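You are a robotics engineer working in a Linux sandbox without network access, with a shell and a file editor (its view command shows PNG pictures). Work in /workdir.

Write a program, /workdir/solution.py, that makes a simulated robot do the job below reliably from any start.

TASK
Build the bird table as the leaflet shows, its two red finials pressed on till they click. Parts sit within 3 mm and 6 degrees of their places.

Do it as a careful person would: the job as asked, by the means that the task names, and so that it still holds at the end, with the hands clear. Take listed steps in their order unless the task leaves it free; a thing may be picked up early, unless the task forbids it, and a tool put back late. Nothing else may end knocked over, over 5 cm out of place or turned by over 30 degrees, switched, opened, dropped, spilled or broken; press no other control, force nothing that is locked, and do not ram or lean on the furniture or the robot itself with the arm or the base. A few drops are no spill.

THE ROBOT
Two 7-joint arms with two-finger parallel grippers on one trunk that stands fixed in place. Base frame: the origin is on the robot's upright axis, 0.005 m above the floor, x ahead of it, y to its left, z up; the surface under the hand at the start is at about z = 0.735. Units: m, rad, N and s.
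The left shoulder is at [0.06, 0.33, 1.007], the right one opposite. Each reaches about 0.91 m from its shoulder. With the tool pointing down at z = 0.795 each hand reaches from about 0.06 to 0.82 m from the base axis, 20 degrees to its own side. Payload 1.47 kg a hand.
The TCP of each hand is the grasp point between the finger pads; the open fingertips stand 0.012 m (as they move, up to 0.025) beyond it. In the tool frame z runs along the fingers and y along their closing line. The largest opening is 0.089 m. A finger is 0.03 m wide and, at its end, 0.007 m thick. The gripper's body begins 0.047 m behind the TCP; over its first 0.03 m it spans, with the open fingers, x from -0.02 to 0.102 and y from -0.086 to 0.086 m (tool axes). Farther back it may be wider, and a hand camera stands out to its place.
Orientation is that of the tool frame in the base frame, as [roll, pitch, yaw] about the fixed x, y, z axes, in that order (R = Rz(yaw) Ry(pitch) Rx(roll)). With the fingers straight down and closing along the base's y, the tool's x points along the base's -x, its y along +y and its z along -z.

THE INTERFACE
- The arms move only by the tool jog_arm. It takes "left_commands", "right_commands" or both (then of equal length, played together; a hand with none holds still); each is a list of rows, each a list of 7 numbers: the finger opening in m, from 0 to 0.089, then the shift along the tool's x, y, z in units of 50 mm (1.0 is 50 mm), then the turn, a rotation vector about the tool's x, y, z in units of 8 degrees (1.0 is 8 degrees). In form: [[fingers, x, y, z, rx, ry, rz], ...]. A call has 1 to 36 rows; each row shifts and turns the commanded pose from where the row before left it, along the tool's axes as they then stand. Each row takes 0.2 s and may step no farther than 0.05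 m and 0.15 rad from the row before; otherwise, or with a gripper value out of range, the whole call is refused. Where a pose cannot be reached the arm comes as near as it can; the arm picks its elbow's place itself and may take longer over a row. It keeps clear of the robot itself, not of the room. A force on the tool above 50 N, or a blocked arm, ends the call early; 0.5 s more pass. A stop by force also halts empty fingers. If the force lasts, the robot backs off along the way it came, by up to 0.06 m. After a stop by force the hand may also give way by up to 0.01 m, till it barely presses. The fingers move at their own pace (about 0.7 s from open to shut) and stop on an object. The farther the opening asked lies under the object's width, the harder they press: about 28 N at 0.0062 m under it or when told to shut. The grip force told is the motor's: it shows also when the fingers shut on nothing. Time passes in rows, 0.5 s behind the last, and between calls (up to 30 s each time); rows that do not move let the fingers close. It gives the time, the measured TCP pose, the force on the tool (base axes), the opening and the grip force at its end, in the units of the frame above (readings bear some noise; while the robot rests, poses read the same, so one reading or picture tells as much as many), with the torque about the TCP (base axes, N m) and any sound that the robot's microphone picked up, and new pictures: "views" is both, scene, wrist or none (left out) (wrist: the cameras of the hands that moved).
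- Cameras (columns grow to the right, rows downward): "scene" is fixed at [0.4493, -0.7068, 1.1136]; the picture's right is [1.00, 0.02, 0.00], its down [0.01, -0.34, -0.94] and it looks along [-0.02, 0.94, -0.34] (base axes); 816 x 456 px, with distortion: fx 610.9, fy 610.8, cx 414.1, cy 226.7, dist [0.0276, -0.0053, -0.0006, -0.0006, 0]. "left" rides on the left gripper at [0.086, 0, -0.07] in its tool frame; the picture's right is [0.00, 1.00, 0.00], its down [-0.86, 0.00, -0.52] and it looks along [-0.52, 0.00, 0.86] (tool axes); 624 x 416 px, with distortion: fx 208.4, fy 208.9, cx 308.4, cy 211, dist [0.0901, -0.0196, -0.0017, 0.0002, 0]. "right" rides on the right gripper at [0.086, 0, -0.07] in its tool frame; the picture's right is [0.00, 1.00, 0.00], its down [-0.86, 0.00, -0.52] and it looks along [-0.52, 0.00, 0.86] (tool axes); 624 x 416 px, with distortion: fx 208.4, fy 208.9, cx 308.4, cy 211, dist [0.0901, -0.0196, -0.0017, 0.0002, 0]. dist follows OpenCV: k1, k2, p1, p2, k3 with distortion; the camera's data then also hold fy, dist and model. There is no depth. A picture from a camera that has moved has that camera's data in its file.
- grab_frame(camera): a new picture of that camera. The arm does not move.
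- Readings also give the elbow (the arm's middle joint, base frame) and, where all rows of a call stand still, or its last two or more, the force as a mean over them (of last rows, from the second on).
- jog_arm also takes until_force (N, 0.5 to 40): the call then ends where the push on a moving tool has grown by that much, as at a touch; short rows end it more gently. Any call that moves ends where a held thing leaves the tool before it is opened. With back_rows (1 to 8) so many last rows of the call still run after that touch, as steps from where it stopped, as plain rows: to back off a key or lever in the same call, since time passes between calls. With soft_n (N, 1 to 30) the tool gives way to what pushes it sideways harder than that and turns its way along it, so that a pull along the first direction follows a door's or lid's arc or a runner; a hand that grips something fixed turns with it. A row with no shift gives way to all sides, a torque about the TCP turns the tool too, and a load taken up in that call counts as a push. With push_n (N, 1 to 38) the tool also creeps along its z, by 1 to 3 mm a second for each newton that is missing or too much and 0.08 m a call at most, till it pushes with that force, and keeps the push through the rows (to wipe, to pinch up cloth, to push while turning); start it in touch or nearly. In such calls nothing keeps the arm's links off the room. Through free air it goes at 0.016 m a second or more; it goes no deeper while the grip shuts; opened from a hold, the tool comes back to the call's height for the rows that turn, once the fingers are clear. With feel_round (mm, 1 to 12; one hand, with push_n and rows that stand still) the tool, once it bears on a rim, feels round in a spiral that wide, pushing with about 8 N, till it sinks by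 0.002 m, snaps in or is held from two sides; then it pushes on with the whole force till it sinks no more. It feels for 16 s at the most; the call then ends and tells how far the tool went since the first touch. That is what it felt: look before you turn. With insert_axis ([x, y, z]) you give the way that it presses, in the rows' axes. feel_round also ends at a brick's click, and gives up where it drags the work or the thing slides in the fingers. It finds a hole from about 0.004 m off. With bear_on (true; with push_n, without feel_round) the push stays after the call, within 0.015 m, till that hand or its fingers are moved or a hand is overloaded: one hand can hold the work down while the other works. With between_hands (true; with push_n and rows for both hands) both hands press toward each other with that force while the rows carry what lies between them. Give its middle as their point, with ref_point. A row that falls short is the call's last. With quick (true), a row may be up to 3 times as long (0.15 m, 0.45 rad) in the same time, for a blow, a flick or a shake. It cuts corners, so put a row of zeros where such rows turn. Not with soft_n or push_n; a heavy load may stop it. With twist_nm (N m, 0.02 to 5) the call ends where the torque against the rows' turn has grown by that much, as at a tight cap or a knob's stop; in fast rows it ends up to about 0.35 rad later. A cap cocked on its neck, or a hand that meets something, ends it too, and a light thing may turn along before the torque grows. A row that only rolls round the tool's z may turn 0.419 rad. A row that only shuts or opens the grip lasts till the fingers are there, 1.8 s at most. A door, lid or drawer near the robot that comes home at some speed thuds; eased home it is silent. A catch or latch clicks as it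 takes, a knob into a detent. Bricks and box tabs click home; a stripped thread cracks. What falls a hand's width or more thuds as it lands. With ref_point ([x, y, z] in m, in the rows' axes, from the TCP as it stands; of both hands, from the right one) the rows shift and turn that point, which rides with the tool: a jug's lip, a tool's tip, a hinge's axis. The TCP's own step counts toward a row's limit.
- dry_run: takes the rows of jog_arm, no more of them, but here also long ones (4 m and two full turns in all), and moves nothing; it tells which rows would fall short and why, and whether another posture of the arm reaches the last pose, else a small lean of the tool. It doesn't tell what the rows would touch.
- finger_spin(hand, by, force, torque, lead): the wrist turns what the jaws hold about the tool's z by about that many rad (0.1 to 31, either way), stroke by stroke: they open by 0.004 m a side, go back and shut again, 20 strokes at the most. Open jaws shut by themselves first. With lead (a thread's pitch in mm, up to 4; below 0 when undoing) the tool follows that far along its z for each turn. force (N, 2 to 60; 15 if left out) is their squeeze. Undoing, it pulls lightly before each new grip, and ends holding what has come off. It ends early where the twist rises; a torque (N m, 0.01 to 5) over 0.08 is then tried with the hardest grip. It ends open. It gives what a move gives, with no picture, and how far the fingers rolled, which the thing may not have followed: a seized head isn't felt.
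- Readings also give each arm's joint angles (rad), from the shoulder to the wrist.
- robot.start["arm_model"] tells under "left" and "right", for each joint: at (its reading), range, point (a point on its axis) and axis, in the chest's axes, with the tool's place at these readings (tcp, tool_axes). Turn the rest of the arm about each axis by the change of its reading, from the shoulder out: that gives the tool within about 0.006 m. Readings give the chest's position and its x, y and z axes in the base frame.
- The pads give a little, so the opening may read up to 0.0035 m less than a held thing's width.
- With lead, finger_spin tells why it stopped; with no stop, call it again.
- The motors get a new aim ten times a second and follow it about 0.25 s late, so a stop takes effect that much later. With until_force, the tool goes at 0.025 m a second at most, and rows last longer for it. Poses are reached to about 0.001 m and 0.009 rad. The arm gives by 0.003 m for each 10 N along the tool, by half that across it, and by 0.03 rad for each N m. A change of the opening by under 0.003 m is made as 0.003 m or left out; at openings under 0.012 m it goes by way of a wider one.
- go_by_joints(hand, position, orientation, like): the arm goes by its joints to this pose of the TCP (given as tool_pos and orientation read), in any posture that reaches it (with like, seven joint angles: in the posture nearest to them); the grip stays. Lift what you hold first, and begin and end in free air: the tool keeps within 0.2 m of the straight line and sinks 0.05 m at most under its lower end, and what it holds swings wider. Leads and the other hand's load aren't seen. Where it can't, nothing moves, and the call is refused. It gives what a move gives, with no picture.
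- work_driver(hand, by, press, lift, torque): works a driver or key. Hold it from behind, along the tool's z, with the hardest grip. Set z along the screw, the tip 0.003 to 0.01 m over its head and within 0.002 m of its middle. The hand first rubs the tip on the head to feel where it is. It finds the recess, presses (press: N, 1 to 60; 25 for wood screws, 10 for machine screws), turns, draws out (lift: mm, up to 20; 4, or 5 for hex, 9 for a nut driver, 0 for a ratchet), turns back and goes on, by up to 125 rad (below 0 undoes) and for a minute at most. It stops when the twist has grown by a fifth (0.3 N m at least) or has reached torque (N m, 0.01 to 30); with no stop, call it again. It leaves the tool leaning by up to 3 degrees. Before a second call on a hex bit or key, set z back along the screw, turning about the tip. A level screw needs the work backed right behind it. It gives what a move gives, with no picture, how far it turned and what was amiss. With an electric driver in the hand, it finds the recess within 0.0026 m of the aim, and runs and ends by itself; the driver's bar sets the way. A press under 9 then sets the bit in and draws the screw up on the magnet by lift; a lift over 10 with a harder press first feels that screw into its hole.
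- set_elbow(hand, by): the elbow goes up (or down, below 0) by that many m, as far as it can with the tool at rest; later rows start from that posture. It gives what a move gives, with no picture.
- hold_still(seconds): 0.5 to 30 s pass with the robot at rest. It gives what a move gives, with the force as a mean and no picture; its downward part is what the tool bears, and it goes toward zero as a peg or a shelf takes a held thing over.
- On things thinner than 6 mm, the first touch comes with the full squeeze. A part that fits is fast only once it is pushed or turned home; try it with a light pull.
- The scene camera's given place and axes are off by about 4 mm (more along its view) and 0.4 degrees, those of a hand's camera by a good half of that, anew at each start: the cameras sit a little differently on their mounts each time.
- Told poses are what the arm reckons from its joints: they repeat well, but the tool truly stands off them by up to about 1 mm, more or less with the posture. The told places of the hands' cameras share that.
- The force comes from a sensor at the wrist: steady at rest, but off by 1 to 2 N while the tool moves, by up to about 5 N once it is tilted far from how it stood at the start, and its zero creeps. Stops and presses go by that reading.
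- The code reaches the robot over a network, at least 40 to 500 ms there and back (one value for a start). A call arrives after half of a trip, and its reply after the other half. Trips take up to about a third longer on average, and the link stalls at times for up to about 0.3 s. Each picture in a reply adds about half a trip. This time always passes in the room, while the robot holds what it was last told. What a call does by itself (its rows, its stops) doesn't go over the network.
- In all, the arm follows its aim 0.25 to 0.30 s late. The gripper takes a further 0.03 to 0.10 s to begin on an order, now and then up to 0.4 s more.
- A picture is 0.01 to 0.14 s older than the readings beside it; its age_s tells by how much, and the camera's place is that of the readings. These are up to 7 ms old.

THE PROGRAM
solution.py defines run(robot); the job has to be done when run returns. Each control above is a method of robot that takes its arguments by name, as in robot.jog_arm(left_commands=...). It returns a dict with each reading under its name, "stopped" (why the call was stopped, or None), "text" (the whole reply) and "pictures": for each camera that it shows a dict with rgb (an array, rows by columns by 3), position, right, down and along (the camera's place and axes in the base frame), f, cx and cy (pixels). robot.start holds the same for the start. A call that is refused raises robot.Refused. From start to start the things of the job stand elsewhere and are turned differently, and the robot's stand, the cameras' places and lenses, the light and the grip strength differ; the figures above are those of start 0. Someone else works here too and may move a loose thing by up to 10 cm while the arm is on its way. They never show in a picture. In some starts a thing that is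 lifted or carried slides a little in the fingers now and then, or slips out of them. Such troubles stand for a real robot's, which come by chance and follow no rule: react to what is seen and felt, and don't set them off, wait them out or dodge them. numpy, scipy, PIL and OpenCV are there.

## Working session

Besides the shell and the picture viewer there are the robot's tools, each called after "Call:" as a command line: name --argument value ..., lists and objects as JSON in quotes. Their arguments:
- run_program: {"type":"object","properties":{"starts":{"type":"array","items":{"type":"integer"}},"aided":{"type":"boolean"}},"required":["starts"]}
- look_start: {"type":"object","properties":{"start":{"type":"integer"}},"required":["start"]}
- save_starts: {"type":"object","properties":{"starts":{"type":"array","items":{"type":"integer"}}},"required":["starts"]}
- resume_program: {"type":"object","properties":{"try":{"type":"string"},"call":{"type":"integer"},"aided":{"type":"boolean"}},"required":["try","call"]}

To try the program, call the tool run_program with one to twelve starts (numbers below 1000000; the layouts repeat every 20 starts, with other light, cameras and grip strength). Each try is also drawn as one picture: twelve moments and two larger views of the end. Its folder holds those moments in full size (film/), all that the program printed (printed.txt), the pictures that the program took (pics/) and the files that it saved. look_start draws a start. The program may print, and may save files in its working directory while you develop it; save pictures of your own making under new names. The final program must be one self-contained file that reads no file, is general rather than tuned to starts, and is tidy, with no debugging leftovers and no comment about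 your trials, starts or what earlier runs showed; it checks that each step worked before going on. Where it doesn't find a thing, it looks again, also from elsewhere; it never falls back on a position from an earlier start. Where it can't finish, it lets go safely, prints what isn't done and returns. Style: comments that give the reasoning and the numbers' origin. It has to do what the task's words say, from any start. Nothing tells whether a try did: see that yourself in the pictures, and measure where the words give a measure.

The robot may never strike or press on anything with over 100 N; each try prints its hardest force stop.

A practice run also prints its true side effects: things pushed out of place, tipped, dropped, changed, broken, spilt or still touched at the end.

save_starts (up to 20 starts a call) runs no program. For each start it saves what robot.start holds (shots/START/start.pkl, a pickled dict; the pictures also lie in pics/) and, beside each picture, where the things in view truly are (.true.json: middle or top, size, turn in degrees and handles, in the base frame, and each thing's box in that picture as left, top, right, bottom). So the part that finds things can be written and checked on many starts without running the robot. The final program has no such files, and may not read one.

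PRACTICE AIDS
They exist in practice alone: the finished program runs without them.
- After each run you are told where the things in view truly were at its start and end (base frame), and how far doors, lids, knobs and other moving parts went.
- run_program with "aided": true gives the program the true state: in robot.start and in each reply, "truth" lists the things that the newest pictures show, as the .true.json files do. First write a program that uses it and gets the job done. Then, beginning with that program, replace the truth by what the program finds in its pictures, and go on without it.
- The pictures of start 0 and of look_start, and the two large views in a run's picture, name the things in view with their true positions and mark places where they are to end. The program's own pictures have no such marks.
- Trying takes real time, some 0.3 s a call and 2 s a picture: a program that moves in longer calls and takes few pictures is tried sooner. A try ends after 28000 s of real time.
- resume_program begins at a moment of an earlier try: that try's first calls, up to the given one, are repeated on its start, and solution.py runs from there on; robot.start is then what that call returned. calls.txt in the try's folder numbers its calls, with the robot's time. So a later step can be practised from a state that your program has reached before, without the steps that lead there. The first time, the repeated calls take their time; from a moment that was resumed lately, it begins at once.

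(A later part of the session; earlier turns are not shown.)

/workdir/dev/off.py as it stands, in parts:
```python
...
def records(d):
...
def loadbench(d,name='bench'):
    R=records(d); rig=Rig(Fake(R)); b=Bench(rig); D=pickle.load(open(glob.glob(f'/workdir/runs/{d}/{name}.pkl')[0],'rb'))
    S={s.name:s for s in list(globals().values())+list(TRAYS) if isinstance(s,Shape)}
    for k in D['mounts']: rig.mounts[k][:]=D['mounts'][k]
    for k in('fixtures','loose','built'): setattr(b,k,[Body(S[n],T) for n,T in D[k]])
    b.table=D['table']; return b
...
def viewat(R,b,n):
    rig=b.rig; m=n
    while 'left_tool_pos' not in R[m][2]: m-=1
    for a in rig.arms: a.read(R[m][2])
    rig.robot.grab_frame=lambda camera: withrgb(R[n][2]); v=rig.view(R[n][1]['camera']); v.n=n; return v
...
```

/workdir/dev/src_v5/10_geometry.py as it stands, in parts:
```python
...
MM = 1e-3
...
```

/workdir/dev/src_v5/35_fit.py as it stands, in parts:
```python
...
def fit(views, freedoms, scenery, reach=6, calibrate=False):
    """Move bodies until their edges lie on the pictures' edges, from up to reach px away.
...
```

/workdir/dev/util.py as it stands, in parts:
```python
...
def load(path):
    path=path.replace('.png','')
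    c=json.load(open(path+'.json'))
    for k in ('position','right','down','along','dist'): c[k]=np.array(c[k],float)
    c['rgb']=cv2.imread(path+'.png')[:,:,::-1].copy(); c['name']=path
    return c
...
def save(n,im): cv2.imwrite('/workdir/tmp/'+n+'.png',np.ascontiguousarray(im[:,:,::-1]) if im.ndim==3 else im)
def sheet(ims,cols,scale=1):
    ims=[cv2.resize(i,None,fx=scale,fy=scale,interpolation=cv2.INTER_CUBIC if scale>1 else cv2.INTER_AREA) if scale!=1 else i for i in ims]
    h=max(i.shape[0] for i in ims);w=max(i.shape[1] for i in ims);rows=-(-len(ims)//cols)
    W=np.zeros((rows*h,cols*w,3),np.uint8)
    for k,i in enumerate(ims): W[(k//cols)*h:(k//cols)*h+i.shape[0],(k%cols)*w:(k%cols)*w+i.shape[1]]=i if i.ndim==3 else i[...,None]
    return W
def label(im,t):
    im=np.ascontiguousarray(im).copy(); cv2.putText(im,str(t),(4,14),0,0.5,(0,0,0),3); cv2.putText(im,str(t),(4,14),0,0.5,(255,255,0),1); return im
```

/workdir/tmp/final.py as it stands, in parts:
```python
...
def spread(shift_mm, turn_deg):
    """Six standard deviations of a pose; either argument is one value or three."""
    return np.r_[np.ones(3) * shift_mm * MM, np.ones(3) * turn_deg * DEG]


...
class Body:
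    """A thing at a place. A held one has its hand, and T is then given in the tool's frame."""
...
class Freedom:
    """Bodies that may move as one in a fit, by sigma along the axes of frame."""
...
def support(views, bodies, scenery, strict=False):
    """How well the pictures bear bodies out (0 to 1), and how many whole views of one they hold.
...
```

Call:
run_program --starts '[132,133,134,135,139,140,141,142,143,144,145,146]'

```text
start 132: the program ran to its end; ended at 1246 s after 684 calls; force stops 0; side effects: none; picture: runs/035_start132/film.png
truly, at the start (base frame, m): bird table floor middle [0.573, 0.258, 0.752], turned 79.0 degrees; long rim slat middle [0.356, 0.009, 0.769], turned -82.0 degrees; short rim slat middle [0.376, -0.127, 0.769], turned -82.0 degrees; long rim slat middle [0.399, 0.015, 0.769], turned -82.0 degrees; short rim slat middle [0.438, -0.088, 0.769], turned -174.0 degrees; blue seed dish middle [0.501, -0.168, 0.767], turned -14.0 degrees; apple peg middle [0.565, -0.155, 0.79], turned -82.0 degrees; turned post middle [0.325, 0.384, 0.82], turned -82.0 degrees; turned post middle [0.394, 0.394, 0.82], turned -82.0 degrees; turned post middle [0.463, 0.404, 0.82], turned -82.0 degrees; turned post middle [0.533, 0.414, 0.82], turned -82.0 degrees; wall plate beam middle [0.546, 0.004, 0.762], turned -82.0 degrees; bird table gable middle [0.445, 0.011, 0.776], turned 8.0 degrees; green roof panel middle [0.31, 0.543, 0.764], turned -82.0 degrees; wall plate beam middle [0.596, 0.011, 0.762], turned -82.0 degrees; bird table gable middle [0.494, 0.019, 0.776], turned 8.0 degrees
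truly, at the end (base frame, m): bird table floor middle [0.574, 0.257, 0.752], turned 79.0 degrees; long rim slat middle [0.511, 0.27, 0.768], turned -101.0 degrees; short rim slat middle [0.558, 0.17, 0.768], turned -10.0 degrees; long rim slat middle [0.637, 0.246, 0.768], turned 79.0 degrees; short rim slat middle [0.591, 0.345, 0.768], turned -11.0 degrees; blue seed dish middle [0.569, 0.228, 0.769], turned -132.0 degrees; apple peg middle [0.582, 0.295, 0.783], turned 147.0 degrees; turned post middle [0.505, 0.189, 0.812], turned -14.0 degrees; turned post middle [0.614, 0.168, 0.812], turned 29.0 degrees; turned post middle [0.644, 0.326, 0.812], turned 119.0 degrees; turned post middle [0.535, 0.346, 0.812], turned -50.0 degrees; wall plate beam middle [0.521, 0.267, 0.859], turned -101.0 degrees; bird table gable middle [0.56, 0.179, 0.888], turned 79.0 degrees; green roof panel middle [0.521, 0.268, 0.896], turned -101.0 degrees; wall plate beam middle [0.629, 0.247, 0.859], turned 79.0 degrees; bird table gable middle [0.59, 0.336, 0.888], turned 79.0 degrees
Looking again: the roof panel has been moved.
Looking again: the roof panel slipped out of the fingers.
Looking again: the finial has been moved.
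The bird table is built, and both finials have clicked.

start 133: the program ran to its end; ended at 2070 s after 949 calls; force stops 0; side effects: none; picture: runs/035_start133/film.png
truly, at the start (base frame, m): bird table floor middle [0.576, 0.302, 0.739], turned 8.0 degrees; long rim slat middle [0.369, 0.04, 0.756], turned -79.0 degrees; short rim slat middle [0.413, -0.099, 0.756], turned 107.0 degrees; long rim slat middle [0.411, 0.049, 0.756], turned -79.0 degrees; short rim slat middle [0.437, -0.086, 0.756], turned -79.0 degrees; blue seed dish middle [0.519, -0.097, 0.754], turned -48.0 degrees; apple peg middle [0.585, -0.113, 0.778], turned -79.0 degrees; turned post middle [0.34, 0.434, 0.807], turned -76.0 degrees; turned post middle [0.408, 0.452, 0.807], turned -76.0 degrees; turned post middle [0.476, 0.469, 0.807], turned -76.0 degrees; turned post middle [0.544, 0.486, 0.807], turned -76.0 degrees; wall plate beam middle [0.558, 0.045, 0.749], turned -79.0 degrees; bird table gable middle [0.457, 0.047, 0.763], turned 11.0 degrees; green roof panel middle [0.299, 0.596, 0.751], turned 101.0 degrees; wall plate beam middle [0.607, 0.054, 0.749], turned -79.0 degrees; bird table gable middle [0.506, 0.057, 0.763], turned 11.0 degrees
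truly, at the end (base frame, m): bird table floor middle [0.578, 0.302, 0.739], turned 8.0 degrees; long rim slat middle [0.569, 0.365, 0.755], turned 8.0 degrees; short rim slat middle [0.49, 0.289, 0.755], turned -82.0 degrees; long rim slat middle [0.587, 0.238, 0.755], turned 8.0 degrees; short rim slat middle [0.666, 0.314, 0.755], turned -82.0 degrees; blue seed dish middle [0.549, 0.297, 0.755], turned -93.0 degrees; apple peg middle [0.615, 0.307, 0.771], turned -12.0 degrees; turned post middle [0.506, 0.236, 0.799], turned 167.0 degrees; turned post middle [0.491, 0.345, 0.799], turned -67.0 degrees; turned post middle [0.649, 0.368, 0.799], turned -30.0 degrees; turned post middle [0.665, 0.258, 0.799], turned 5.0 degrees; wall plate beam middle [0.57, 0.356, 0.846], turned -172.0 degrees; bird table gable middle [0.657, 0.313, 0.876], turned 8.0 degrees; green roof panel middle [0.571, 0.356, 0.883], turned -172.0 degrees; wall plate beam middle [0.586, 0.247, 0.846], turned 8.0 degrees; bird table gable middle [0.499, 0.291, 0.876], turned -172.0 degrees
Looking again: the post slipped out of the fingers.
Looking again: the post has slid in the fingers.
Looking again: go_by_joints was refused: it found no way there; nothing moved.
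Looking again: the roof panel slipped out of the fingers.
Looking again: the right arm fell short.
The bird table is built, and both finials have clicked.

start 134: the program ran to its end; ended at 1613 s after 760 calls; force stops 0; side effects: none; picture: runs/035_start134/film.png
truly, at the start (base frame, m): bird table floor middle [0.592, -0.011, 0.75], turned 31.0 degrees; long rim slat middle [0.378, -0.211, 0.767], turned -95.0 degrees; short rim slat middle [0.366, -0.347, 0.767], turned -95.0 degrees; long rim slat middle [0.421, -0.214, 0.767], turned -95.0 degrees; short rim slat middle [0.409, -0.351, 0.767], turned -95.0 degrees; blue seed dish middle [0.474, -0.415, 0.765], turned 38.0 degrees; apple peg middle [0.544, -0.418, 0.788], turned -95.0 degrees; turned post middle [0.438, 0.194, 0.818], turned -92.0 degrees; turned post middle [0.508, 0.191, 0.818], turned -92.0 degrees; turned post middle [0.578, 0.188, 0.818], turned -92.0 degrees; turned post middle [0.648, 0.185, 0.818], turned -92.0 degrees; wall plate beam middle [0.562, -0.259, 0.76], turned -95.0 degrees; bird table gable middle [0.465, -0.228, 0.773], turned -5.0 degrees; green roof panel middle [0.453, 0.354, 0.762], turned -92.0 degrees; wall plate beam middle [0.612, -0.263, 0.76], turned -95.0 degrees; bird table gable middle [0.515, -0.233, 0.773], turned -5.0 degrees
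truly, at the end (base frame, m): bird table floor middle [0.592, -0.011, 0.75], turned 32.0 degrees; long rim slat middle [0.559, 0.044, 0.766], turned -148.0 degrees; long rim slat middle [0.626, -0.065, 0.766], turned 32.0 degrees; short rim slat middle [0.517, -0.057, 0.766], turned 122.0 degrees; blue seed dish middle [0.566, -0.026, 0.766], turned 170.0 degrees; apple peg middle [0.625, 0.01, 0.781], turned -53.0 degrees; turned post middle [0.631, 0.078, 0.81], turned 51.0 degrees; turned post middle [0.495, -0.006, 0.81], turned -5.0 degrees; turned post middle [0.689, -0.015, 0.81], turned 38.0 degrees; turned post middle [0.553, -0.099, 0.81], turned 21.0 degrees; wall plate beam middle [0.563, 0.036, 0.856], turned 32.0 degrees; bird table gable middle [0.661, 0.032, 0.886], turned 32.0 degrees; green roof panel middle [0.622, -0.057, 0.894], turned 32.0 degrees; wall plate beam middle [0.621, -0.057, 0.856], turned 32.0 degrees; bird table gable middle [0.525, -0.052, 0.886], turned -148.0 degrees; green roof panel middle [0.564, 0.036, 0.894], turned -148.0 degrees
Looking again: the roof panel has been moved.
Looking again: the roof panel slipped out of the fingers.
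Looking again: the finial slipped out of the fingers.
The bird table is built, and both finials have clicked.

start 135: the program ran to its end; ended at 1640 s after 865 calls; force stops 0; side effects: none; picture: runs/035_start135/film.png
truly, at the start (base frame, m): bird table floor middle [0.51, 0.325, 0.751], turned -171.0 degrees; long rim slat middle [0.34, 0.071, 0.768], turned -76.0 degrees; short rim slat middle [0.374, -0.062, 0.768], turned -76.0 degrees; long rim slat middle [0.382, 0.082, 0.768], turned -76.0 degrees; short rim slat middle [0.428, -0.022, 0.768], turned 179.0 degrees; blue seed dish middle [0.491, -0.073, 0.767], turned -76.0 degrees; apple peg middle [0.565, -0.07, 0.79], turned -76.0 degrees; turned post middle [0.312, 0.47, 0.819], turned -73.0 degrees; turned post middle [0.379, 0.49, 0.819], turned -73.0 degrees; turned post middle [0.446, 0.509, 0.819], turned -73.0 degrees; turned post middle [0.513, 0.529, 0.819], turned -73.0 degrees; wall plate beam middle [0.529, 0.086, 0.761], turned -76.0 degrees; bird table gable middle [0.428, 0.083, 0.775], turned 14.0 degrees; green roof panel middle [0.274, 0.625, 0.763], turned -73.0 degrees; wall plate beam middle [0.578, 0.098, 0.761], turned -76.0 degrees; bird table gable middle [0.476, 0.095, 0.775], turned 14.0 degrees
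truly, at the end (base frame, m): bird table floor middle [0.512, 0.325, 0.751], turned -171.0 degrees; long rim slat middle [0.502, 0.388, 0.767], turned 9.0 degrees; short rim slat middle [0.424, 0.311, 0.767], turned 99.0 degrees; long rim slat middle [0.522, 0.262, 0.767], turned 9.0 degrees; short rim slat middle [0.6, 0.339, 0.767], turned 99.0 degrees; blue seed dish middle [0.541, 0.33, 0.768], turned 98.0 degrees; apple peg middle [0.474, 0.319, 0.783], turned -48.0 degrees; turned post middle [0.424, 0.367, 0.811], turned 26.0 degrees; turned post middle [0.441, 0.259, 0.811], turned 101.0 degrees; turned post middle [0.583, 0.392, 0.811], turned -143.0 degrees; turned post middle [0.599, 0.283, 0.811], turned 145.0 degrees; wall plate beam middle [0.503, 0.38, 0.858], turned 9.0 degrees; bird table gable middle [0.591, 0.337, 0.888], turned -171.0 degrees; green roof panel middle [0.521, 0.271, 0.896], turned 9.0 degrees; wall plate beam middle [0.52, 0.271, 0.858], turned 9.0 degrees; bird table gable middle [0.433, 0.313, 0.888], turned -171.0 degrees
Looking again: the short slat slipped out of the fingers.
Looking again: the wall plate slipped out of the fingers.
Looking again: the wall plate slipped out of the fingers.
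Looking again: the wall plate slipped out of the fingers.
Looking again: the wall plate slipped out of the fingers.
Looking again: the gable slipped out of the fingers.
Looking again: the roof panel slipped out of the fingers.
Looking again: the finial slipped out of the fingers.
The bird table is built, and both finials have clicked.

start 139: the program ran to its end; ended at 1231 s after 684 calls; force stops 0; side effects: none; picture: runs/035_start139/film.png
truly, at the start (base frame, m): bird table floor middle [0.643, 0.196, 0.739], turned 115.0 degrees; long rim slat middle [0.453, -0.07, 0.756], turned -77.0 degrees; short rim slat middle [0.484, -0.204, 0.756], turned -77.0 degrees; long rim slat middle [0.495, -0.061, 0.756], turned -77.0 degrees; short rim slat middle [0.526, -0.194, 0.756], turned -77.0 degrees; blue seed dish middle [0.596, -0.226, 0.755], turned -72.0 degrees; apple peg middle [0.674, -0.216, 0.778], turned -77.0 degrees; turned post middle [0.386, 0.317, 0.807], turned -77.0 degrees; turned post middle [0.454, 0.332, 0.807], turned -77.0 degrees; turned post middle [0.523, 0.348, 0.807], turned -77.0 degrees; turned post middle [0.591, 0.364, 0.807], turned -77.0 degrees; wall plate beam middle [0.642, -0.059, 0.749], turned -77.0 degrees; bird table gable middle [0.523, -0.028, 0.763], turned 17.0 degrees; green roof panel middle [0.358, 0.474, 0.751], turned -77.0 degrees; wall plate beam middle [0.691, -0.048, 0.749], turned -77.0 degrees; bird table gable middle [0.589, -0.049, 0.763], turned 13.0 degrees
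truly, at the end (base frame, m): bird table floor middle [0.641, 0.197, 0.739], turned 114.0 degrees; long rim slat middle [0.7, 0.223, 0.755], turned 114.0 degrees; short rim slat middle [0.677, 0.115, 0.755], turned -156.0 degrees; long rim slat middle [0.583, 0.17, 0.755], turned -66.0 degrees; short rim slat middle [0.604, 0.278, 0.755], turned 25.0 degrees; blue seed dish middle [0.654, 0.17, 0.756], turned -114.0 degrees; apple peg middle [0.625, 0.232, 0.771], turned -129.0 degrees; turned post middle [0.558, 0.247, 0.799], turned -52.0 degrees; turned post middle [0.624, 0.101, 0.799], turned -47.0 degrees; turned post middle [0.724, 0.146, 0.799], turned 67.0 degrees; wall plate beam middle [0.692, 0.219, 0.846], turned 114.0 degrees; bird table gable middle [0.674, 0.123, 0.876], turned -66.0 degrees; green roof panel middle [0.691, 0.218, 0.884], turned 114.0 degrees; wall plate beam middle [0.591, 0.174, 0.846], turned -66.0 degrees; bird table gable middle [0.608, 0.269, 0.876], turned 114.0 degrees; green roof panel middle [0.591, 0.173, 0.884], turned -66.0 degrees
The bird table is built, and both finials have clicked.

start 140: the program ran to its end; ended at 1128 s after 646 calls; force stops 0; side effects: none; picture: runs/035_start140/film.png
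truly, at the start (base frame, m): bird table floor middle [0.481, 0.227, 0.744], turned -39.0 degrees; long rim slat middle [0.353, -0.03, 0.761], turned -81.0 degrees; short rim slat middle [0.375, -0.166, 0.761], turned -81.0 degrees; long rim slat middle [0.396, -0.024, 0.761], turned -81.0 degrees; short rim slat middle [0.446, -0.126, 0.761], turned -169.0 degrees; blue seed dish middle [0.502, -0.183, 0.76], turned 20.0 degrees; apple peg middle [0.564, -0.192, 0.783], turned -81.0 degrees; turned post middle [0.34, 0.386, 0.812], turned -73.0 degrees; turned post middle [0.407, 0.406, 0.812], turned -73.0 degrees; turned post middle [0.474, 0.426, 0.812], turned -73.0 degrees; turned post middle [0.541, 0.447, 0.812], turned -73.0 degrees; wall plate beam middle [0.543, -0.033, 0.754], turned -81.0 degrees; bird table gable middle [0.442, -0.026, 0.768], turned 9.0 degrees; green roof panel middle [0.302, 0.541, 0.756], turned -73.0 degrees; wall plate beam middle [0.592, -0.025, 0.754], turned -81.0 degrees; bird table gable middle [0.491, -0.019, 0.768], turned 9.0 degrees
truly, at the end (base frame, m): bird table floor middle [0.483, 0.224, 0.744], turned -38.0 degrees; long rim slat middle [0.443, 0.173, 0.76], turned -38.0 degrees; short rim slat middle [0.412, 0.278, 0.76], turned -128.0 degrees; long rim slat middle [0.522, 0.274, 0.76], turned -38.0 degrees; short rim slat middle [0.553, 0.169, 0.76], turned -128.0 degrees; blue seed dish middle [0.46, 0.242, 0.761], turned -95.0 degrees; apple peg middle [0.512, 0.2, 0.776], turned -155.0 degrees; turned post middle [0.386, 0.23, 0.804], turned -33.0 degrees; turned post middle [0.512, 0.131, 0.804], turned -120.0 degrees; turned post middle [0.58, 0.217, 0.804], turned -135.0 degrees; turned post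 middle [0.454, 0.316, 0.804], turned 77.0 degrees; wall plate beam middle [0.517, 0.267, 0.851], turned -38.0 degrees; bird table gable middle [0.42, 0.273, 0.881], turned 142.0 degrees; green roof panel middle [0.517, 0.266, 0.889], turned 142.0 degrees; wall plate beam middle [0.449, 0.181, 0.851], turned -38.0 degrees; bird table gable middle [0.546, 0.174, 0.881], turned -38.0 degrees
Looking again: the seed dish has been moved.
Looking again: the roof panel slipped out of the fingers.
The bird table is built, and both finials have clicked.

start 141: the program ran to its end; ended at 1100 s after 614 calls; force stops 0; side effects: none; picture: runs/035_start141/film.png
truly, at the start (base frame, m): bird table floor middle [0.489, 0.17, 0.757], turned 120.0 degrees; long rim slat middle [0.398, -0.089, 0.774], turned -77.0 degrees; short rim slat middle [0.43, -0.222, 0.774], turned -77.0 degrees; long rim slat middle [0.44, -0.079, 0.774], turned -77.0 degrees; short rim slat middle [0.472, -0.212, 0.774], turned -77.0 degrees; blue seed dish middle [0.547, -0.235, 0.772], turned -77.0 degrees; apple peg middle [0.621, -0.233, 0.796], turned -77.0 degrees; turned post middle [0.351, 0.3, 0.825], turned -75.0 degrees; turned post middle [0.419, 0.318, 0.825], turned -75.0 degrees; turned post middle [0.486, 0.336, 0.825], turned -75.0 degrees; turned post middle [0.554, 0.355, 0.825], turned -75.0 degrees; wall plate beam middle [0.588, -0.077, 0.767], turned -77.0 degrees; bird table gable middle [0.486, -0.078, 0.781], turned 13.0 degrees; green roof panel middle [0.289, 0.527, 0.769], turned -83.0 degrees; wall plate beam middle [0.646, -0.078, 0.767], turned 98.0 degrees; bird table gable middle [0.535, -0.067, 0.781], turned 13.0 degrees
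truly, at the end (base frame, m): bird table floor middle [0.492, 0.17, 0.757], turned 120.0 degrees; long rim slat middle [0.437, 0.138, 0.773], turned -60.0 degrees; short rim slat middle [0.448, 0.247, 0.773], turned 30.0 degrees; long rim slat middle [0.548, 0.203, 0.773], turned 120.0 degrees; short rim slat middle [0.537, 0.093, 0.773], turned 30.0 degrees; blue seed dish middle [0.508, 0.144, 0.774], turned -71.0 degrees; apple peg middle [0.473, 0.203, 0.789], turned 139.0 degrees; turned post middle [0.405, 0.212, 0.817], turned 33.0 degrees; turned post middle [0.485, 0.074, 0.817], turned 16.0 degrees; turned post middle [0.58, 0.129, 0.817], turned -127.0 degrees; turned post middle [0.5, 0.267, 0.817], turned -89.0 degrees; wall plate beam middle [0.541, 0.198, 0.864], turned 120.0 degrees; bird table gable middle [0.453, 0.24, 0.894], turned 120.0 degrees; green roof panel middle [0.54, 0.198, 0.901], turned 120.0 degrees; wall plate beam middle [0.445, 0.143, 0.864], turned 120.0 degrees; bird table gable middle [0.533, 0.101, 0.894], turned -60.0 degrees
Looking again: the roof panel slipped out of the fingers.
The bird table is built, and both finials have clicked.

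start 142: the program ran to its end; ended at 981 s after 601 calls; force stops 0; side effects: none; picture: runs/035_start142/film.png
truly, at the start (base frame, m): bird table floor middle [0.54, 0.213, 0.741], turned -84.0 degrees; long rim slat middle [0.366, 0.003, 0.758], turned -89.0 degrees; short rim slat middle [0.367, -0.134, 0.758], turned -89.0 degrees; long rim slat middle [0.409, 0.004, 0.758], turned -89.0 degrees; short rim slat middle [0.41, -0.133, 0.758], turned -89.0 degrees; blue seed dish middle [0.479, -0.173, 0.756], turned -89.0 degrees; apple peg middle [0.551, -0.187, 0.779], turned -89.0 degrees; turned post middle [0.41, 0.376, 0.809], turned -91.0 degrees; turned post middle [0.48, 0.375, 0.809], turned -91.0 degrees; turned post middle [0.55, 0.375, 0.809], turned -91.0 degrees; turned post middle [0.62, 0.374, 0.809], turned -91.0 degrees; wall plate beam middle [0.553, -0.027, 0.751], turned -89.0 degrees; bird table gable middle [0.454, -0.006, 0.765], turned 1.0 degrees; green roof panel middle [0.42, 0.536, 0.753], turned -91.0 degrees; wall plate beam middle [0.603, -0.026, 0.751], turned -89.0 degrees; bird table gable middle [0.504, -0.005, 0.765], turned 1.0 degrees
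truly, at the end (base frame, m): bird table floor middle [0.543, 0.212, 0.741], turned -83.0 degrees; long rim slat middle [0.48, 0.204, 0.757], turned -83.0 degrees; short rim slat middle [0.532, 0.3, 0.757], turned 7.0 degrees; long rim slat middle [0.607, 0.22, 0.757], turned 97.0 degrees; short rim slat middle [0.554, 0.124, 0.757], turned 7.0 degrees; blue seed dish middle [0.54, 0.243, 0.757], turned 86.0 degrees; apple peg middle [0.548, 0.175, 0.772], turned -106.0 degrees; turned post middle [0.479, 0.285, 0.801], turned 97.0 degrees; turned post middle [0.607, 0.139, 0.801], turned -111.0 degrees; turned post middle [0.498, 0.126, 0.801], turned 123.0 degrees; turned post middle [0.588, 0.298, 0.801], turned 123.0 degrees; wall plate beam middle [0.489, 0.206, 0.848], turned -83.0 degrees; bird table gable middle [0.534, 0.291, 0.877], turned 97.0 degrees; green roof panel middle [0.598, 0.218, 0.885], turned 97.0 degrees; wall plate beam middle [0.598, 0.218, 0.848], turned 97.0 degrees; bird table gable middle [0.553, 0.132, 0.877], turned 97.0 degrees
The bird table is built, and both finials have clicked.

start 143: the program ran to its end; ended at 1115 s after 648 calls; force stops 0; side effects: none; picture: runs/035_start143/film.png
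truly, at the start (base frame, m): bird table floor middle [0.549, 0.126, 0.739], turned -171.0 degrees; long rim slat middle [0.332, -0.085, 0.756], turned -95.0 degrees; short rim slat middle [0.32, -0.221, 0.756], turned -95.0 degrees; long rim slat middle [0.375, -0.089, 0.756], turned -95.0 degrees; short rim slat middle [0.363, -0.225, 0.756], turned -95.0 degrees; blue seed dish middle [0.427, -0.271, 0.755], turned -95.0 degrees; apple peg middle [0.497, -0.293, 0.778], turned -95.0 degrees; turned post middle [0.401, 0.327, 0.807], turned -91.0 degrees; turned post middle [0.471, 0.326, 0.807], turned -91.0 degrees; turned post middle [0.541, 0.325, 0.807], turned -91.0 degrees; turned post middle [0.611, 0.324, 0.807], turned -91.0 degrees; wall plate beam middle [0.516, -0.134, 0.749], turned -95.0 degrees; bird table gable middle [0.416, -0.051, 0.763], turned -178.0 degrees; green roof panel middle [0.411, 0.487, 0.751], turned -91.0 degrees; wall plate beam middle [0.565, -0.138, 0.749], turned -95.0 degrees; bird table gable middle [0.469, -0.107, 0.763], turned -5.0 degrees
truly, at the end (base frame, m): bird table floor middle [0.549, 0.126, 0.739], turned -170.0 degrees; long rim slat middle [0.539, 0.189, 0.755], turned 10.0 degrees; short rim slat middle [0.462, 0.112, 0.755], turned 100.0 degrees; long rim slat middle [0.56, 0.063, 0.755], turned 10.0 degrees; blue seed dish middle [0.58, 0.131, 0.756], turned 176.0 degrees; apple peg middle [0.512, 0.12, 0.771], turned -129.0 degrees; turned post middle [0.619, 0.194, 0.799], turned -131.0 degrees; turned post middle [0.48, 0.059, 0.799], turned -18.0 degrees; turned post middle [0.638, 0.085, 0.799], turned 37.0 degrees; turned post middle [0.461, 0.167, 0.799], turned -113.0 degrees; bird table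 gable middle [0.471, 0.112, 0.876], turned 10.0 degrees; green roof panel middle [0.541, 0.18, 0.884], turned -170.0 degrees; wall plate beam middle [0.541, 0.18, 0.846], turned -170.0 degrees; bird table gable middle [0.629, 0.139, 0.876], turned 10.0 degrees; green roof panel middle [0.559, 0.072, 0.884], turned 10.0 degrees; ridge beam middle [0.55, 0.126, 0.903], turned 10.0 degrees
Looking again: the ridge cap slipped out of the fingers.
Looking again: the fingers missed the finial.
The bird table is built, and both finials have clicked.

start 144: the program ran to its end; ended at 1369 s after 708 calls; force stops 0; side effects: none; picture: runs/035_start144/film.png
truly, at the start (base frame, m): bird table floor middle [0.639, 0.059, 0.754], turned 143.0 degrees; long rim slat middle [0.424, -0.128, 0.771], turned -104.0 degrees; short rim slat middle [0.391, -0.261, 0.771], turned -104.0 degrees; long rim slat middle [0.466, -0.138, 0.771], turned -104.0 degrees; short rim slat middle [0.483, -0.26, 0.771], turned -38.0 degrees; blue seed dish middle [0.49, -0.326, 0.769], turned -104.0 degrees; apple peg middle [0.556, -0.358, 0.792], turned -104.0 degrees; turned post middle [0.557, 0.275, 0.822], turned -102.0 degrees; turned post middle [0.626, 0.261, 0.822], turned -102.0 degrees; turned post middle [0.694, 0.247, 0.822], turned -102.0 degrees; turned post middle [0.763, 0.234, 0.822], turned -102.0 degrees; wall plate beam middle [0.598, -0.203, 0.764], turned -104.0 degrees; bird table gable middle [0.509, -0.128, 0.777], turned 160.0 degrees; green roof panel middle [0.597, 0.431, 0.766], turned -102.0 degrees; wall plate beam middle [0.647, -0.215, 0.764], turned -104.0 degrees; bird table gable middle [0.556, -0.17, 0.777], turned -14.0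 degrees
truly, at the end (base frame, m): bird table floor middle [0.639, 0.062, 0.754], turned 143.0 degrees; long rim slat middle [0.678, 0.113, 0.77], turned -37.0 degrees; short rim slat middle [0.568, 0.115, 0.77], turned 53.0 degrees; long rim slat middle [0.6, 0.011, 0.77], turned -37.0 degrees; short rim slat middle [0.71, 0.008, 0.77], turned -127.0 degrees; blue seed dish middle [0.662, 0.044, 0.77], turned 142.0 degrees; apple peg middle [0.609, 0.085, 0.785], turned 60.0 degrees; turned post middle [0.736, 0.057, 0.814], turned -36.0 degrees; turned post middle [0.67, -0.03, 0.814], turned -68.0 degrees; turned post middle [0.542, 0.066, 0.814], turned 177.0 degrees; bird table gable middle [0.703, 0.013, 0.89], turned 143.0 degrees; green roof panel middle [0.672, 0.105, 0.898], turned 143.0 degrees; bird table gable middle [0.575, 0.11, 0.89], turned 143.0 degrees; green roof panel middle [0.607, 0.018, 0.898], turned -37.0 degrees; ridge beam middle [0.639, 0.061, 0.917], turned -37.0 degrees; white ridge capping middle [0.639, 0.061, 0.926], turned -37.0 degrees
The bird table is built, and both finials have clicked.

start 145: the program ran to its end; ended at 1051 s after 616 calls; force stops 0; side effects: none; picture: runs/035_start145/film.png
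truly, at the start (base frame, m): bird table floor middle [0.624, 0.32, 0.754], turned -9.0 degrees; long rim slat middle [0.459, 0.064, 0.771], turned -81.0 degrees; short rim slat middle [0.481, -0.071, 0.771], turned -81.0 degrees; long rim slat middle [0.501, 0.071, 0.771], turned -81.0 degrees; short rim slat middle [0.524, -0.064, 0.771], turned -81.0 degrees; blue seed dish middle [0.597, -0.074, 0.769], turned -139.0 degrees; apple peg middle [0.671, -0.095, 0.793], turned -81.0 degrees; turned post middle [0.438, 0.487, 0.822], turned -74.0 degrees; turned post middle [0.506, 0.507, 0.822], turned -74.0 degrees; turned post middle [0.573, 0.527, 0.822], turned -74.0 degrees; turned post middle [0.64, 0.547, 0.822], turned -74.0 degrees; wall plate beam middle [0.649, 0.063, 0.764], turned -81.0 degrees; bird table gable middle [0.547, 0.069, 0.778], turned 9.0 degrees; green roof panel middle [0.401, 0.643, 0.766], turned -74.0 degrees; wall plate beam middle [0.698, 0.072, 0.764], turned -81.0 degrees; bird table gable middle [0.578, 0.123, 0.778], turned 2.0 degrees
truly, at the end (base frame, m): bird table floor middle [0.625, 0.319, 0.754], turned -9.0 degrees; long rim slat middle [0.615, 0.256, 0.77], turned -9.0 degrees; short rim slat middle [0.538, 0.333, 0.77], turned 81.0 degrees; long rim slat middle [0.636, 0.382, 0.77], turned -9.0 degrees; short rim slat middle [0.713, 0.305, 0.77], turned -99.0 degrees; blue seed dish middle [0.596, 0.324, 0.77], turned 121.0 degrees; apple peg middle [0.662, 0.313, 0.786], turned 175.0 degrees; turned post middle [0.538, 0.277, 0.814], turned -98.0 degrees; turned post middle [0.555, 0.386, 0.814], turned -93.0 degrees; turned post middle [0.713, 0.36, 0.814], turned -85.0 degrees; turned post middle [0.696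, 0.252, 0.814], turned -97.0 degrees; wall plate beam middle [0.634, 0.373, 0.861], turned -9.0 degrees; bird table gable middle [0.547, 0.332, 0.89], turned 171.0 degrees; green roof panel middle [0.617, 0.265, 0.898], turned -9.0 degrees; wall plate beam middle [0.616, 0.265, 0.861], turned 171.0 degrees; bird table gable middle [0.705, 0.306, 0.89], turned 171.0 degrees
The bird table is built, and both finials have clicked.

start 146: the program ran to its end; ended at 1149 s after 605 calls; force stops 0; side effects: none; picture: runs/035_start146/film.png
truly, at the start (base frame, m): bird table floor middle [0.555, 0.181, 0.755], turned 21.0 degrees; long rim slat middle [0.342, -0.052, 0.772], turned -86.0 degrees; short rim slat middle [0.461, -0.154, 0.772], turned 23.0 degrees; long rim slat middle [0.385, -0.049, 0.772], turned -86.0 degrees; short rim slat middle [0.394, -0.185, 0.772], turned -86.0 degrees; blue seed dish middle [0.465, -0.22, 0.77], turned -86.0 degrees; apple peg middle [0.538, -0.23, 0.793], turned -86.0 degrees; turned post middle [0.334, 0.383, 0.823], turned -92.0 degrees; turned post middle [0.404, 0.381, 0.823], turned -92.0 degrees; turned post middle [0.474, 0.379, 0.823], turned -92.0 degrees; turned post middle [0.544, 0.377, 0.823], turned -92.0 degrees; wall plate beam middle [0.53, -0.07, 0.765], turned -86.0 degrees; bird table gable middle [0.43, -0.056, 0.778], turned 4.0 degrees; green roof panel middle [0.347, 0.543, 0.767], turned -92.0 degrees; wall plate beam middle [0.58, -0.067, 0.765], turned -86.0 degrees; bird table gable middle [0.48, -0.052, 0.778], turned 4.0 degrees
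truly, at the end (base frame, m): bird table floor middle [0.557, 0.18, 0.755], turned 21.0 degrees; long rim slat middle [0.534, 0.24, 0.771], turned 21.0 degrees; short rim slat middle [0.474, 0.148, 0.771], turned -68.0 degrees; long rim slat middle [0.58, 0.121, 0.771], turned 22.0 degrees; blue seed dish middle [0.529, 0.169, 0.771], turned 176.0 degrees; apple peg middle [0.592, 0.194, 0.786], turned 98.0 degrees; turned post middle [0.462, 0.203, 0.814], turned -15.0 degrees; turned post middle [0.502, 0.1, 0.814], turned 140.0 degrees; turned post middle [0.651, 0.158, 0.814], turned -166.0 degrees; turned post middle [0.611, 0.261, 0.814], turned 114.0 degrees; wall plate beam middle [0.537, 0.231, 0.861], turned 21.0 degrees; bird table gable middle [0.483, 0.151, 0.891], turned -159.0 degrees; green roof panel middle [0.577, 0.13, 0.899], turned 21.0 degrees; bird table gable middle [0.632, 0.209, 0.891], turned 21.0 degrees; green roof panel middle [0.538, 0.232, 0.899], turned -159.0 degrees; ridge beam middle [0.557, 0.18, 0.918], turned 21.0 degrees
The bird table is built, and both finials have clicked.
```

```bash
cd /workdir/dev; ls ../runs/035_start132 ../runs/035_start132/film | tr '\n' ' ' | cut -c1-900; python -c "
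import cv2,glob
for f in sorted(glob.glob('/workdir/runs/035_start132/film/*'))[-3:]+['/workdir/runs/035_start132/film.png']: print(f,cv2.imread(f).shape)"
```

```text
../runs/035_start132: bench.pkl bench1.pkl bench10.pkl bench11.pkl bench12.pkl bench13.pkl bench14.pkl bench15.pkl bench16.pkl bench17.pkl bench18.pkl bench19.pkl bench2.pkl bench20.pkl bench3.pkl bench4.pkl bench5.pkl bench6.pkl bench7.pkl bench8.pkl bench9.pkl calls.txt film film.png log.txt notes.pkl pics printed.txt rec.pkl regroup473.pkl regroup493.pkl regroup640.pkl solution.py  ../runs/035_start132/film: 00_0s.png 01_43s.png 02_109s.png 03_165s.png 04_233s.png 05_323s.png 06_401s.png 07_555s.png 08_771s.png 09_951s.png 10_1112s.png 11_1246s.png 
/workdir/runs/035_start132/film/09_951s.png (400, 640, 3)
/workdir/runs/035_start132/film/10_1112s.png (400, 640, 3)
/workdir/runs/035_start132/film/11_1246s.png (400, 640, 3)
/workdir/runs/035_start132/film.png (1000, 1280, 3)
```

View /workdir/runs/035_start133/film.png

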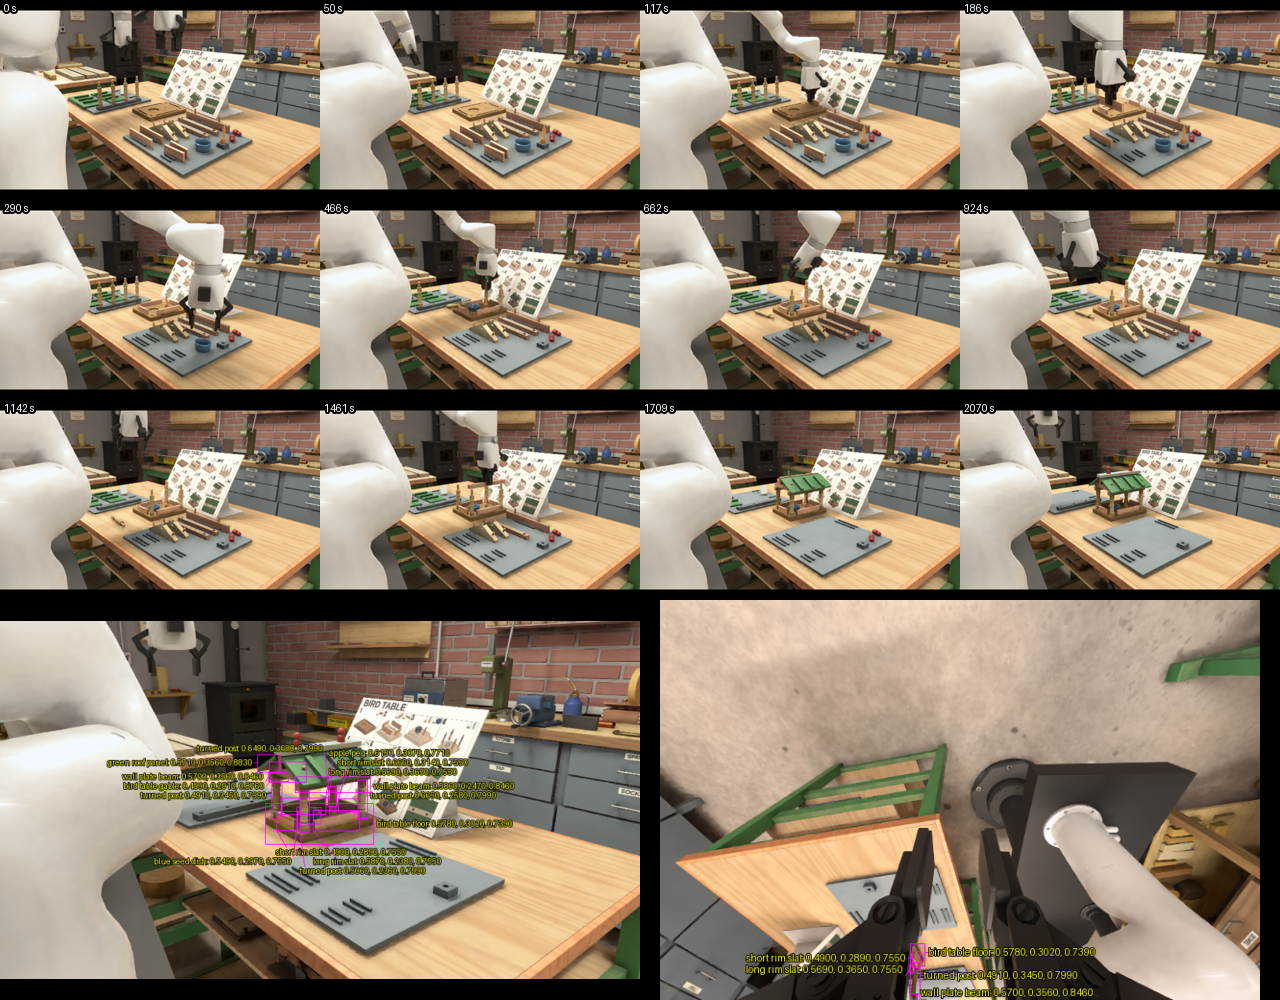

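```bash
cd /workdir/dev; cat > ends.py <<'E'
# ends.py run : last wrist picture of each try (+ measured offsets of roof parts when dumps exist)
import os; os.environ['OPENBLAS_NUM_THREADS']='1'
from off import *
ims=[]
for d in sorted(glob.glob(f'/workdir/runs/{sys.argv[1]}_*')):
    P=sorted(glob.glob(d+'/pics/*.png'),key=lambda p:int(os.path.basename(p).split('_')[0])); name=os.path.basename(d)
    ims.append(label(cv2.imread(P[int(sys.argv[2]) if len(sys.argv)>2 else -2])[60:360,112:512,::-1].copy(),name[9:]))
    if os.path.exists(d+'/bench20.pkl'):
        R=records(name); b=loadbench(name,'bench20'); n0=pickle.load(open(d+'/bench20.pkl','rb'))['n']
        V=[viewat(R,b,i) for i in range(n0+1,len(R)) if R[i][0]=='grab_frame']
        fit(V,[Freedom(b.built,spread((3,3,.1),(.03,.03,2)))],b.bodies,6); out=''
        for x in b.well_lit:
            y=Body(x.shape,x.T); o=[z for z in b.bodies if z is not x]; fit(V,[Freedom([y],spread(3,2))],o,5)
            out+=f' | {x.shape.name[-5:]} {((y.centre-x.centre)/MM).round(1)} {support(V,[y],o)[0]:.1f}'
        print(name[9:],len(V),'clicks',sum('snap' in str(r[2].get('heard')) or 'click' in str(r[2].get('heard')) for r in R if isinstance(r[2],dict)),' '.join(out.split()))
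save('a',sheet(ims,4))
E
python ends.py 035
```

```text
132 4 clicks 2 | panel [ 0.2 0.1 -0.6] 0.6 | panel [-0.2 0.2 -0.8] 0.6 | e cap [ 0.9 -0.6 -0.8] 0.7 | inial [ 0. -0.1 0.3] 0.7 | inial [-0.2 -0.5 0.4] 0.7
133 4 clicks 2 | panel [ 0.2 -0.1 -0.9] 0.7 | panel [ 0.1 0.3 -0.8] 0.7 | e cap [-0. 0.3 -0.2] 0.6 | inial [ 0.2 -0.1 0.5] 0.7 | inial [-0. -0.1 0.6] 0.7
134 4 clicks 2 | panel [ 0.1 -0.3 -0.2] 0.7 | panel [ 0.1 0.2 -0.4] 0.8 | e cap [ 0.1 0.1 -0. ] 0.7 | inial [-0.3 0.1 0.8] 0.8 | inial [-0.2 -0. 0.6] 0.8
135 4 clicks 2 | panel [ 0.1 0. -0.8] 0.6 | panel [ 0.2 0.1 -0.6] 0.6 | e cap [ 0.2 0.1 -0.2] 0.7 | inial [-0.1 -0.1 0.8] 0.7 | inial [-0. -0.2 0.6] 0.7
139 4 clicks 2 | panel [ 0.4 0.1 -0.8] 0.7 | panel [-0.3 -0.3 -0.7] 0.7 | e cap [ 0.4 0. -0.3] 0.8 | inial [ 0.2 -0.3 0.4] 0.8 | inial [0.2 0.1 0. ] 0.8
140 4 clicks 2 | panel [ 0.3 0.1 -0.5] 0.7 | panel [-0. -0.5 -0.5] 0.7 | e cap [-0. 0.1 -0.3] 0.8 | inial [-0.2 0.1 0.4] 0.8 | inial [-0.2 0.4 0.4] 0.8
141 4 clicks 2 | panel [ 0.4 0.2 -0.9] 0.7 | panel [-0.2 -0.2 -0.9] 0.7 | e cap [ 0.5 0. -0.7] 0.8 | inial [ 0.2 -0.5 0.1] 0.8 | inial [ 0. -0.2 -0.1] 0.8
142 4 clicks 2 | panel [ 0.6 0. -1. ] 0.7 | panel [-0.4 -0.1 -1. ] 0.7 | e cap [ 1. -0.2 -0.5] 0.8 | inial [ 0.1 -0.3 0.1] 0.8 | inial [0. 0.2 0.1] 0.8
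143 4 clicks 2 | panel [ 0.1 -0.1 -0.3] 0.7 | panel [ 0.1 0.4 -0.6] 0.7 | e cap [ 0.4 -0.2 -0.5] 0.7 | inial [-0.2 0.1 0.8] 0.7 | inial [-0.2 -0. 0.5] 0.8
144 4 clicks 2 | panel [-0.1 0.3 -0.3] 0.6 | panel [ 0.1 -0.3 -0.9] 0.6 | e cap [ 0.1 -0.2 0.1] 0.7 | inial [ 0.1 -0.4 0.7] 0.7 | inial [0.3 0.1 0.6] 0.7
145 4 clicks 2 | panel [ 0.2 0.4 -0.7] 0.8 | panel [ 0. -0.5 -0.8] 0.8 | e cap [ 0.1 0.1 -0.5] 0.8 | inial [ 0.3 -0. 0.3] 0.8 | inial [-0.1 -0.2 0.1] 0.8
146 4 clicks 2 | panel [ 0.2 -0.3 -0.7] 0.8 | panel [ 0. 0.5 -0.9] 0.8 | e cap [ 0. -0.1 -0.1] 0.8 | inial [ 0.2 -0.2 0.3] 0.8 | inial [-0.2 -0.3 0.2] 0.8
```

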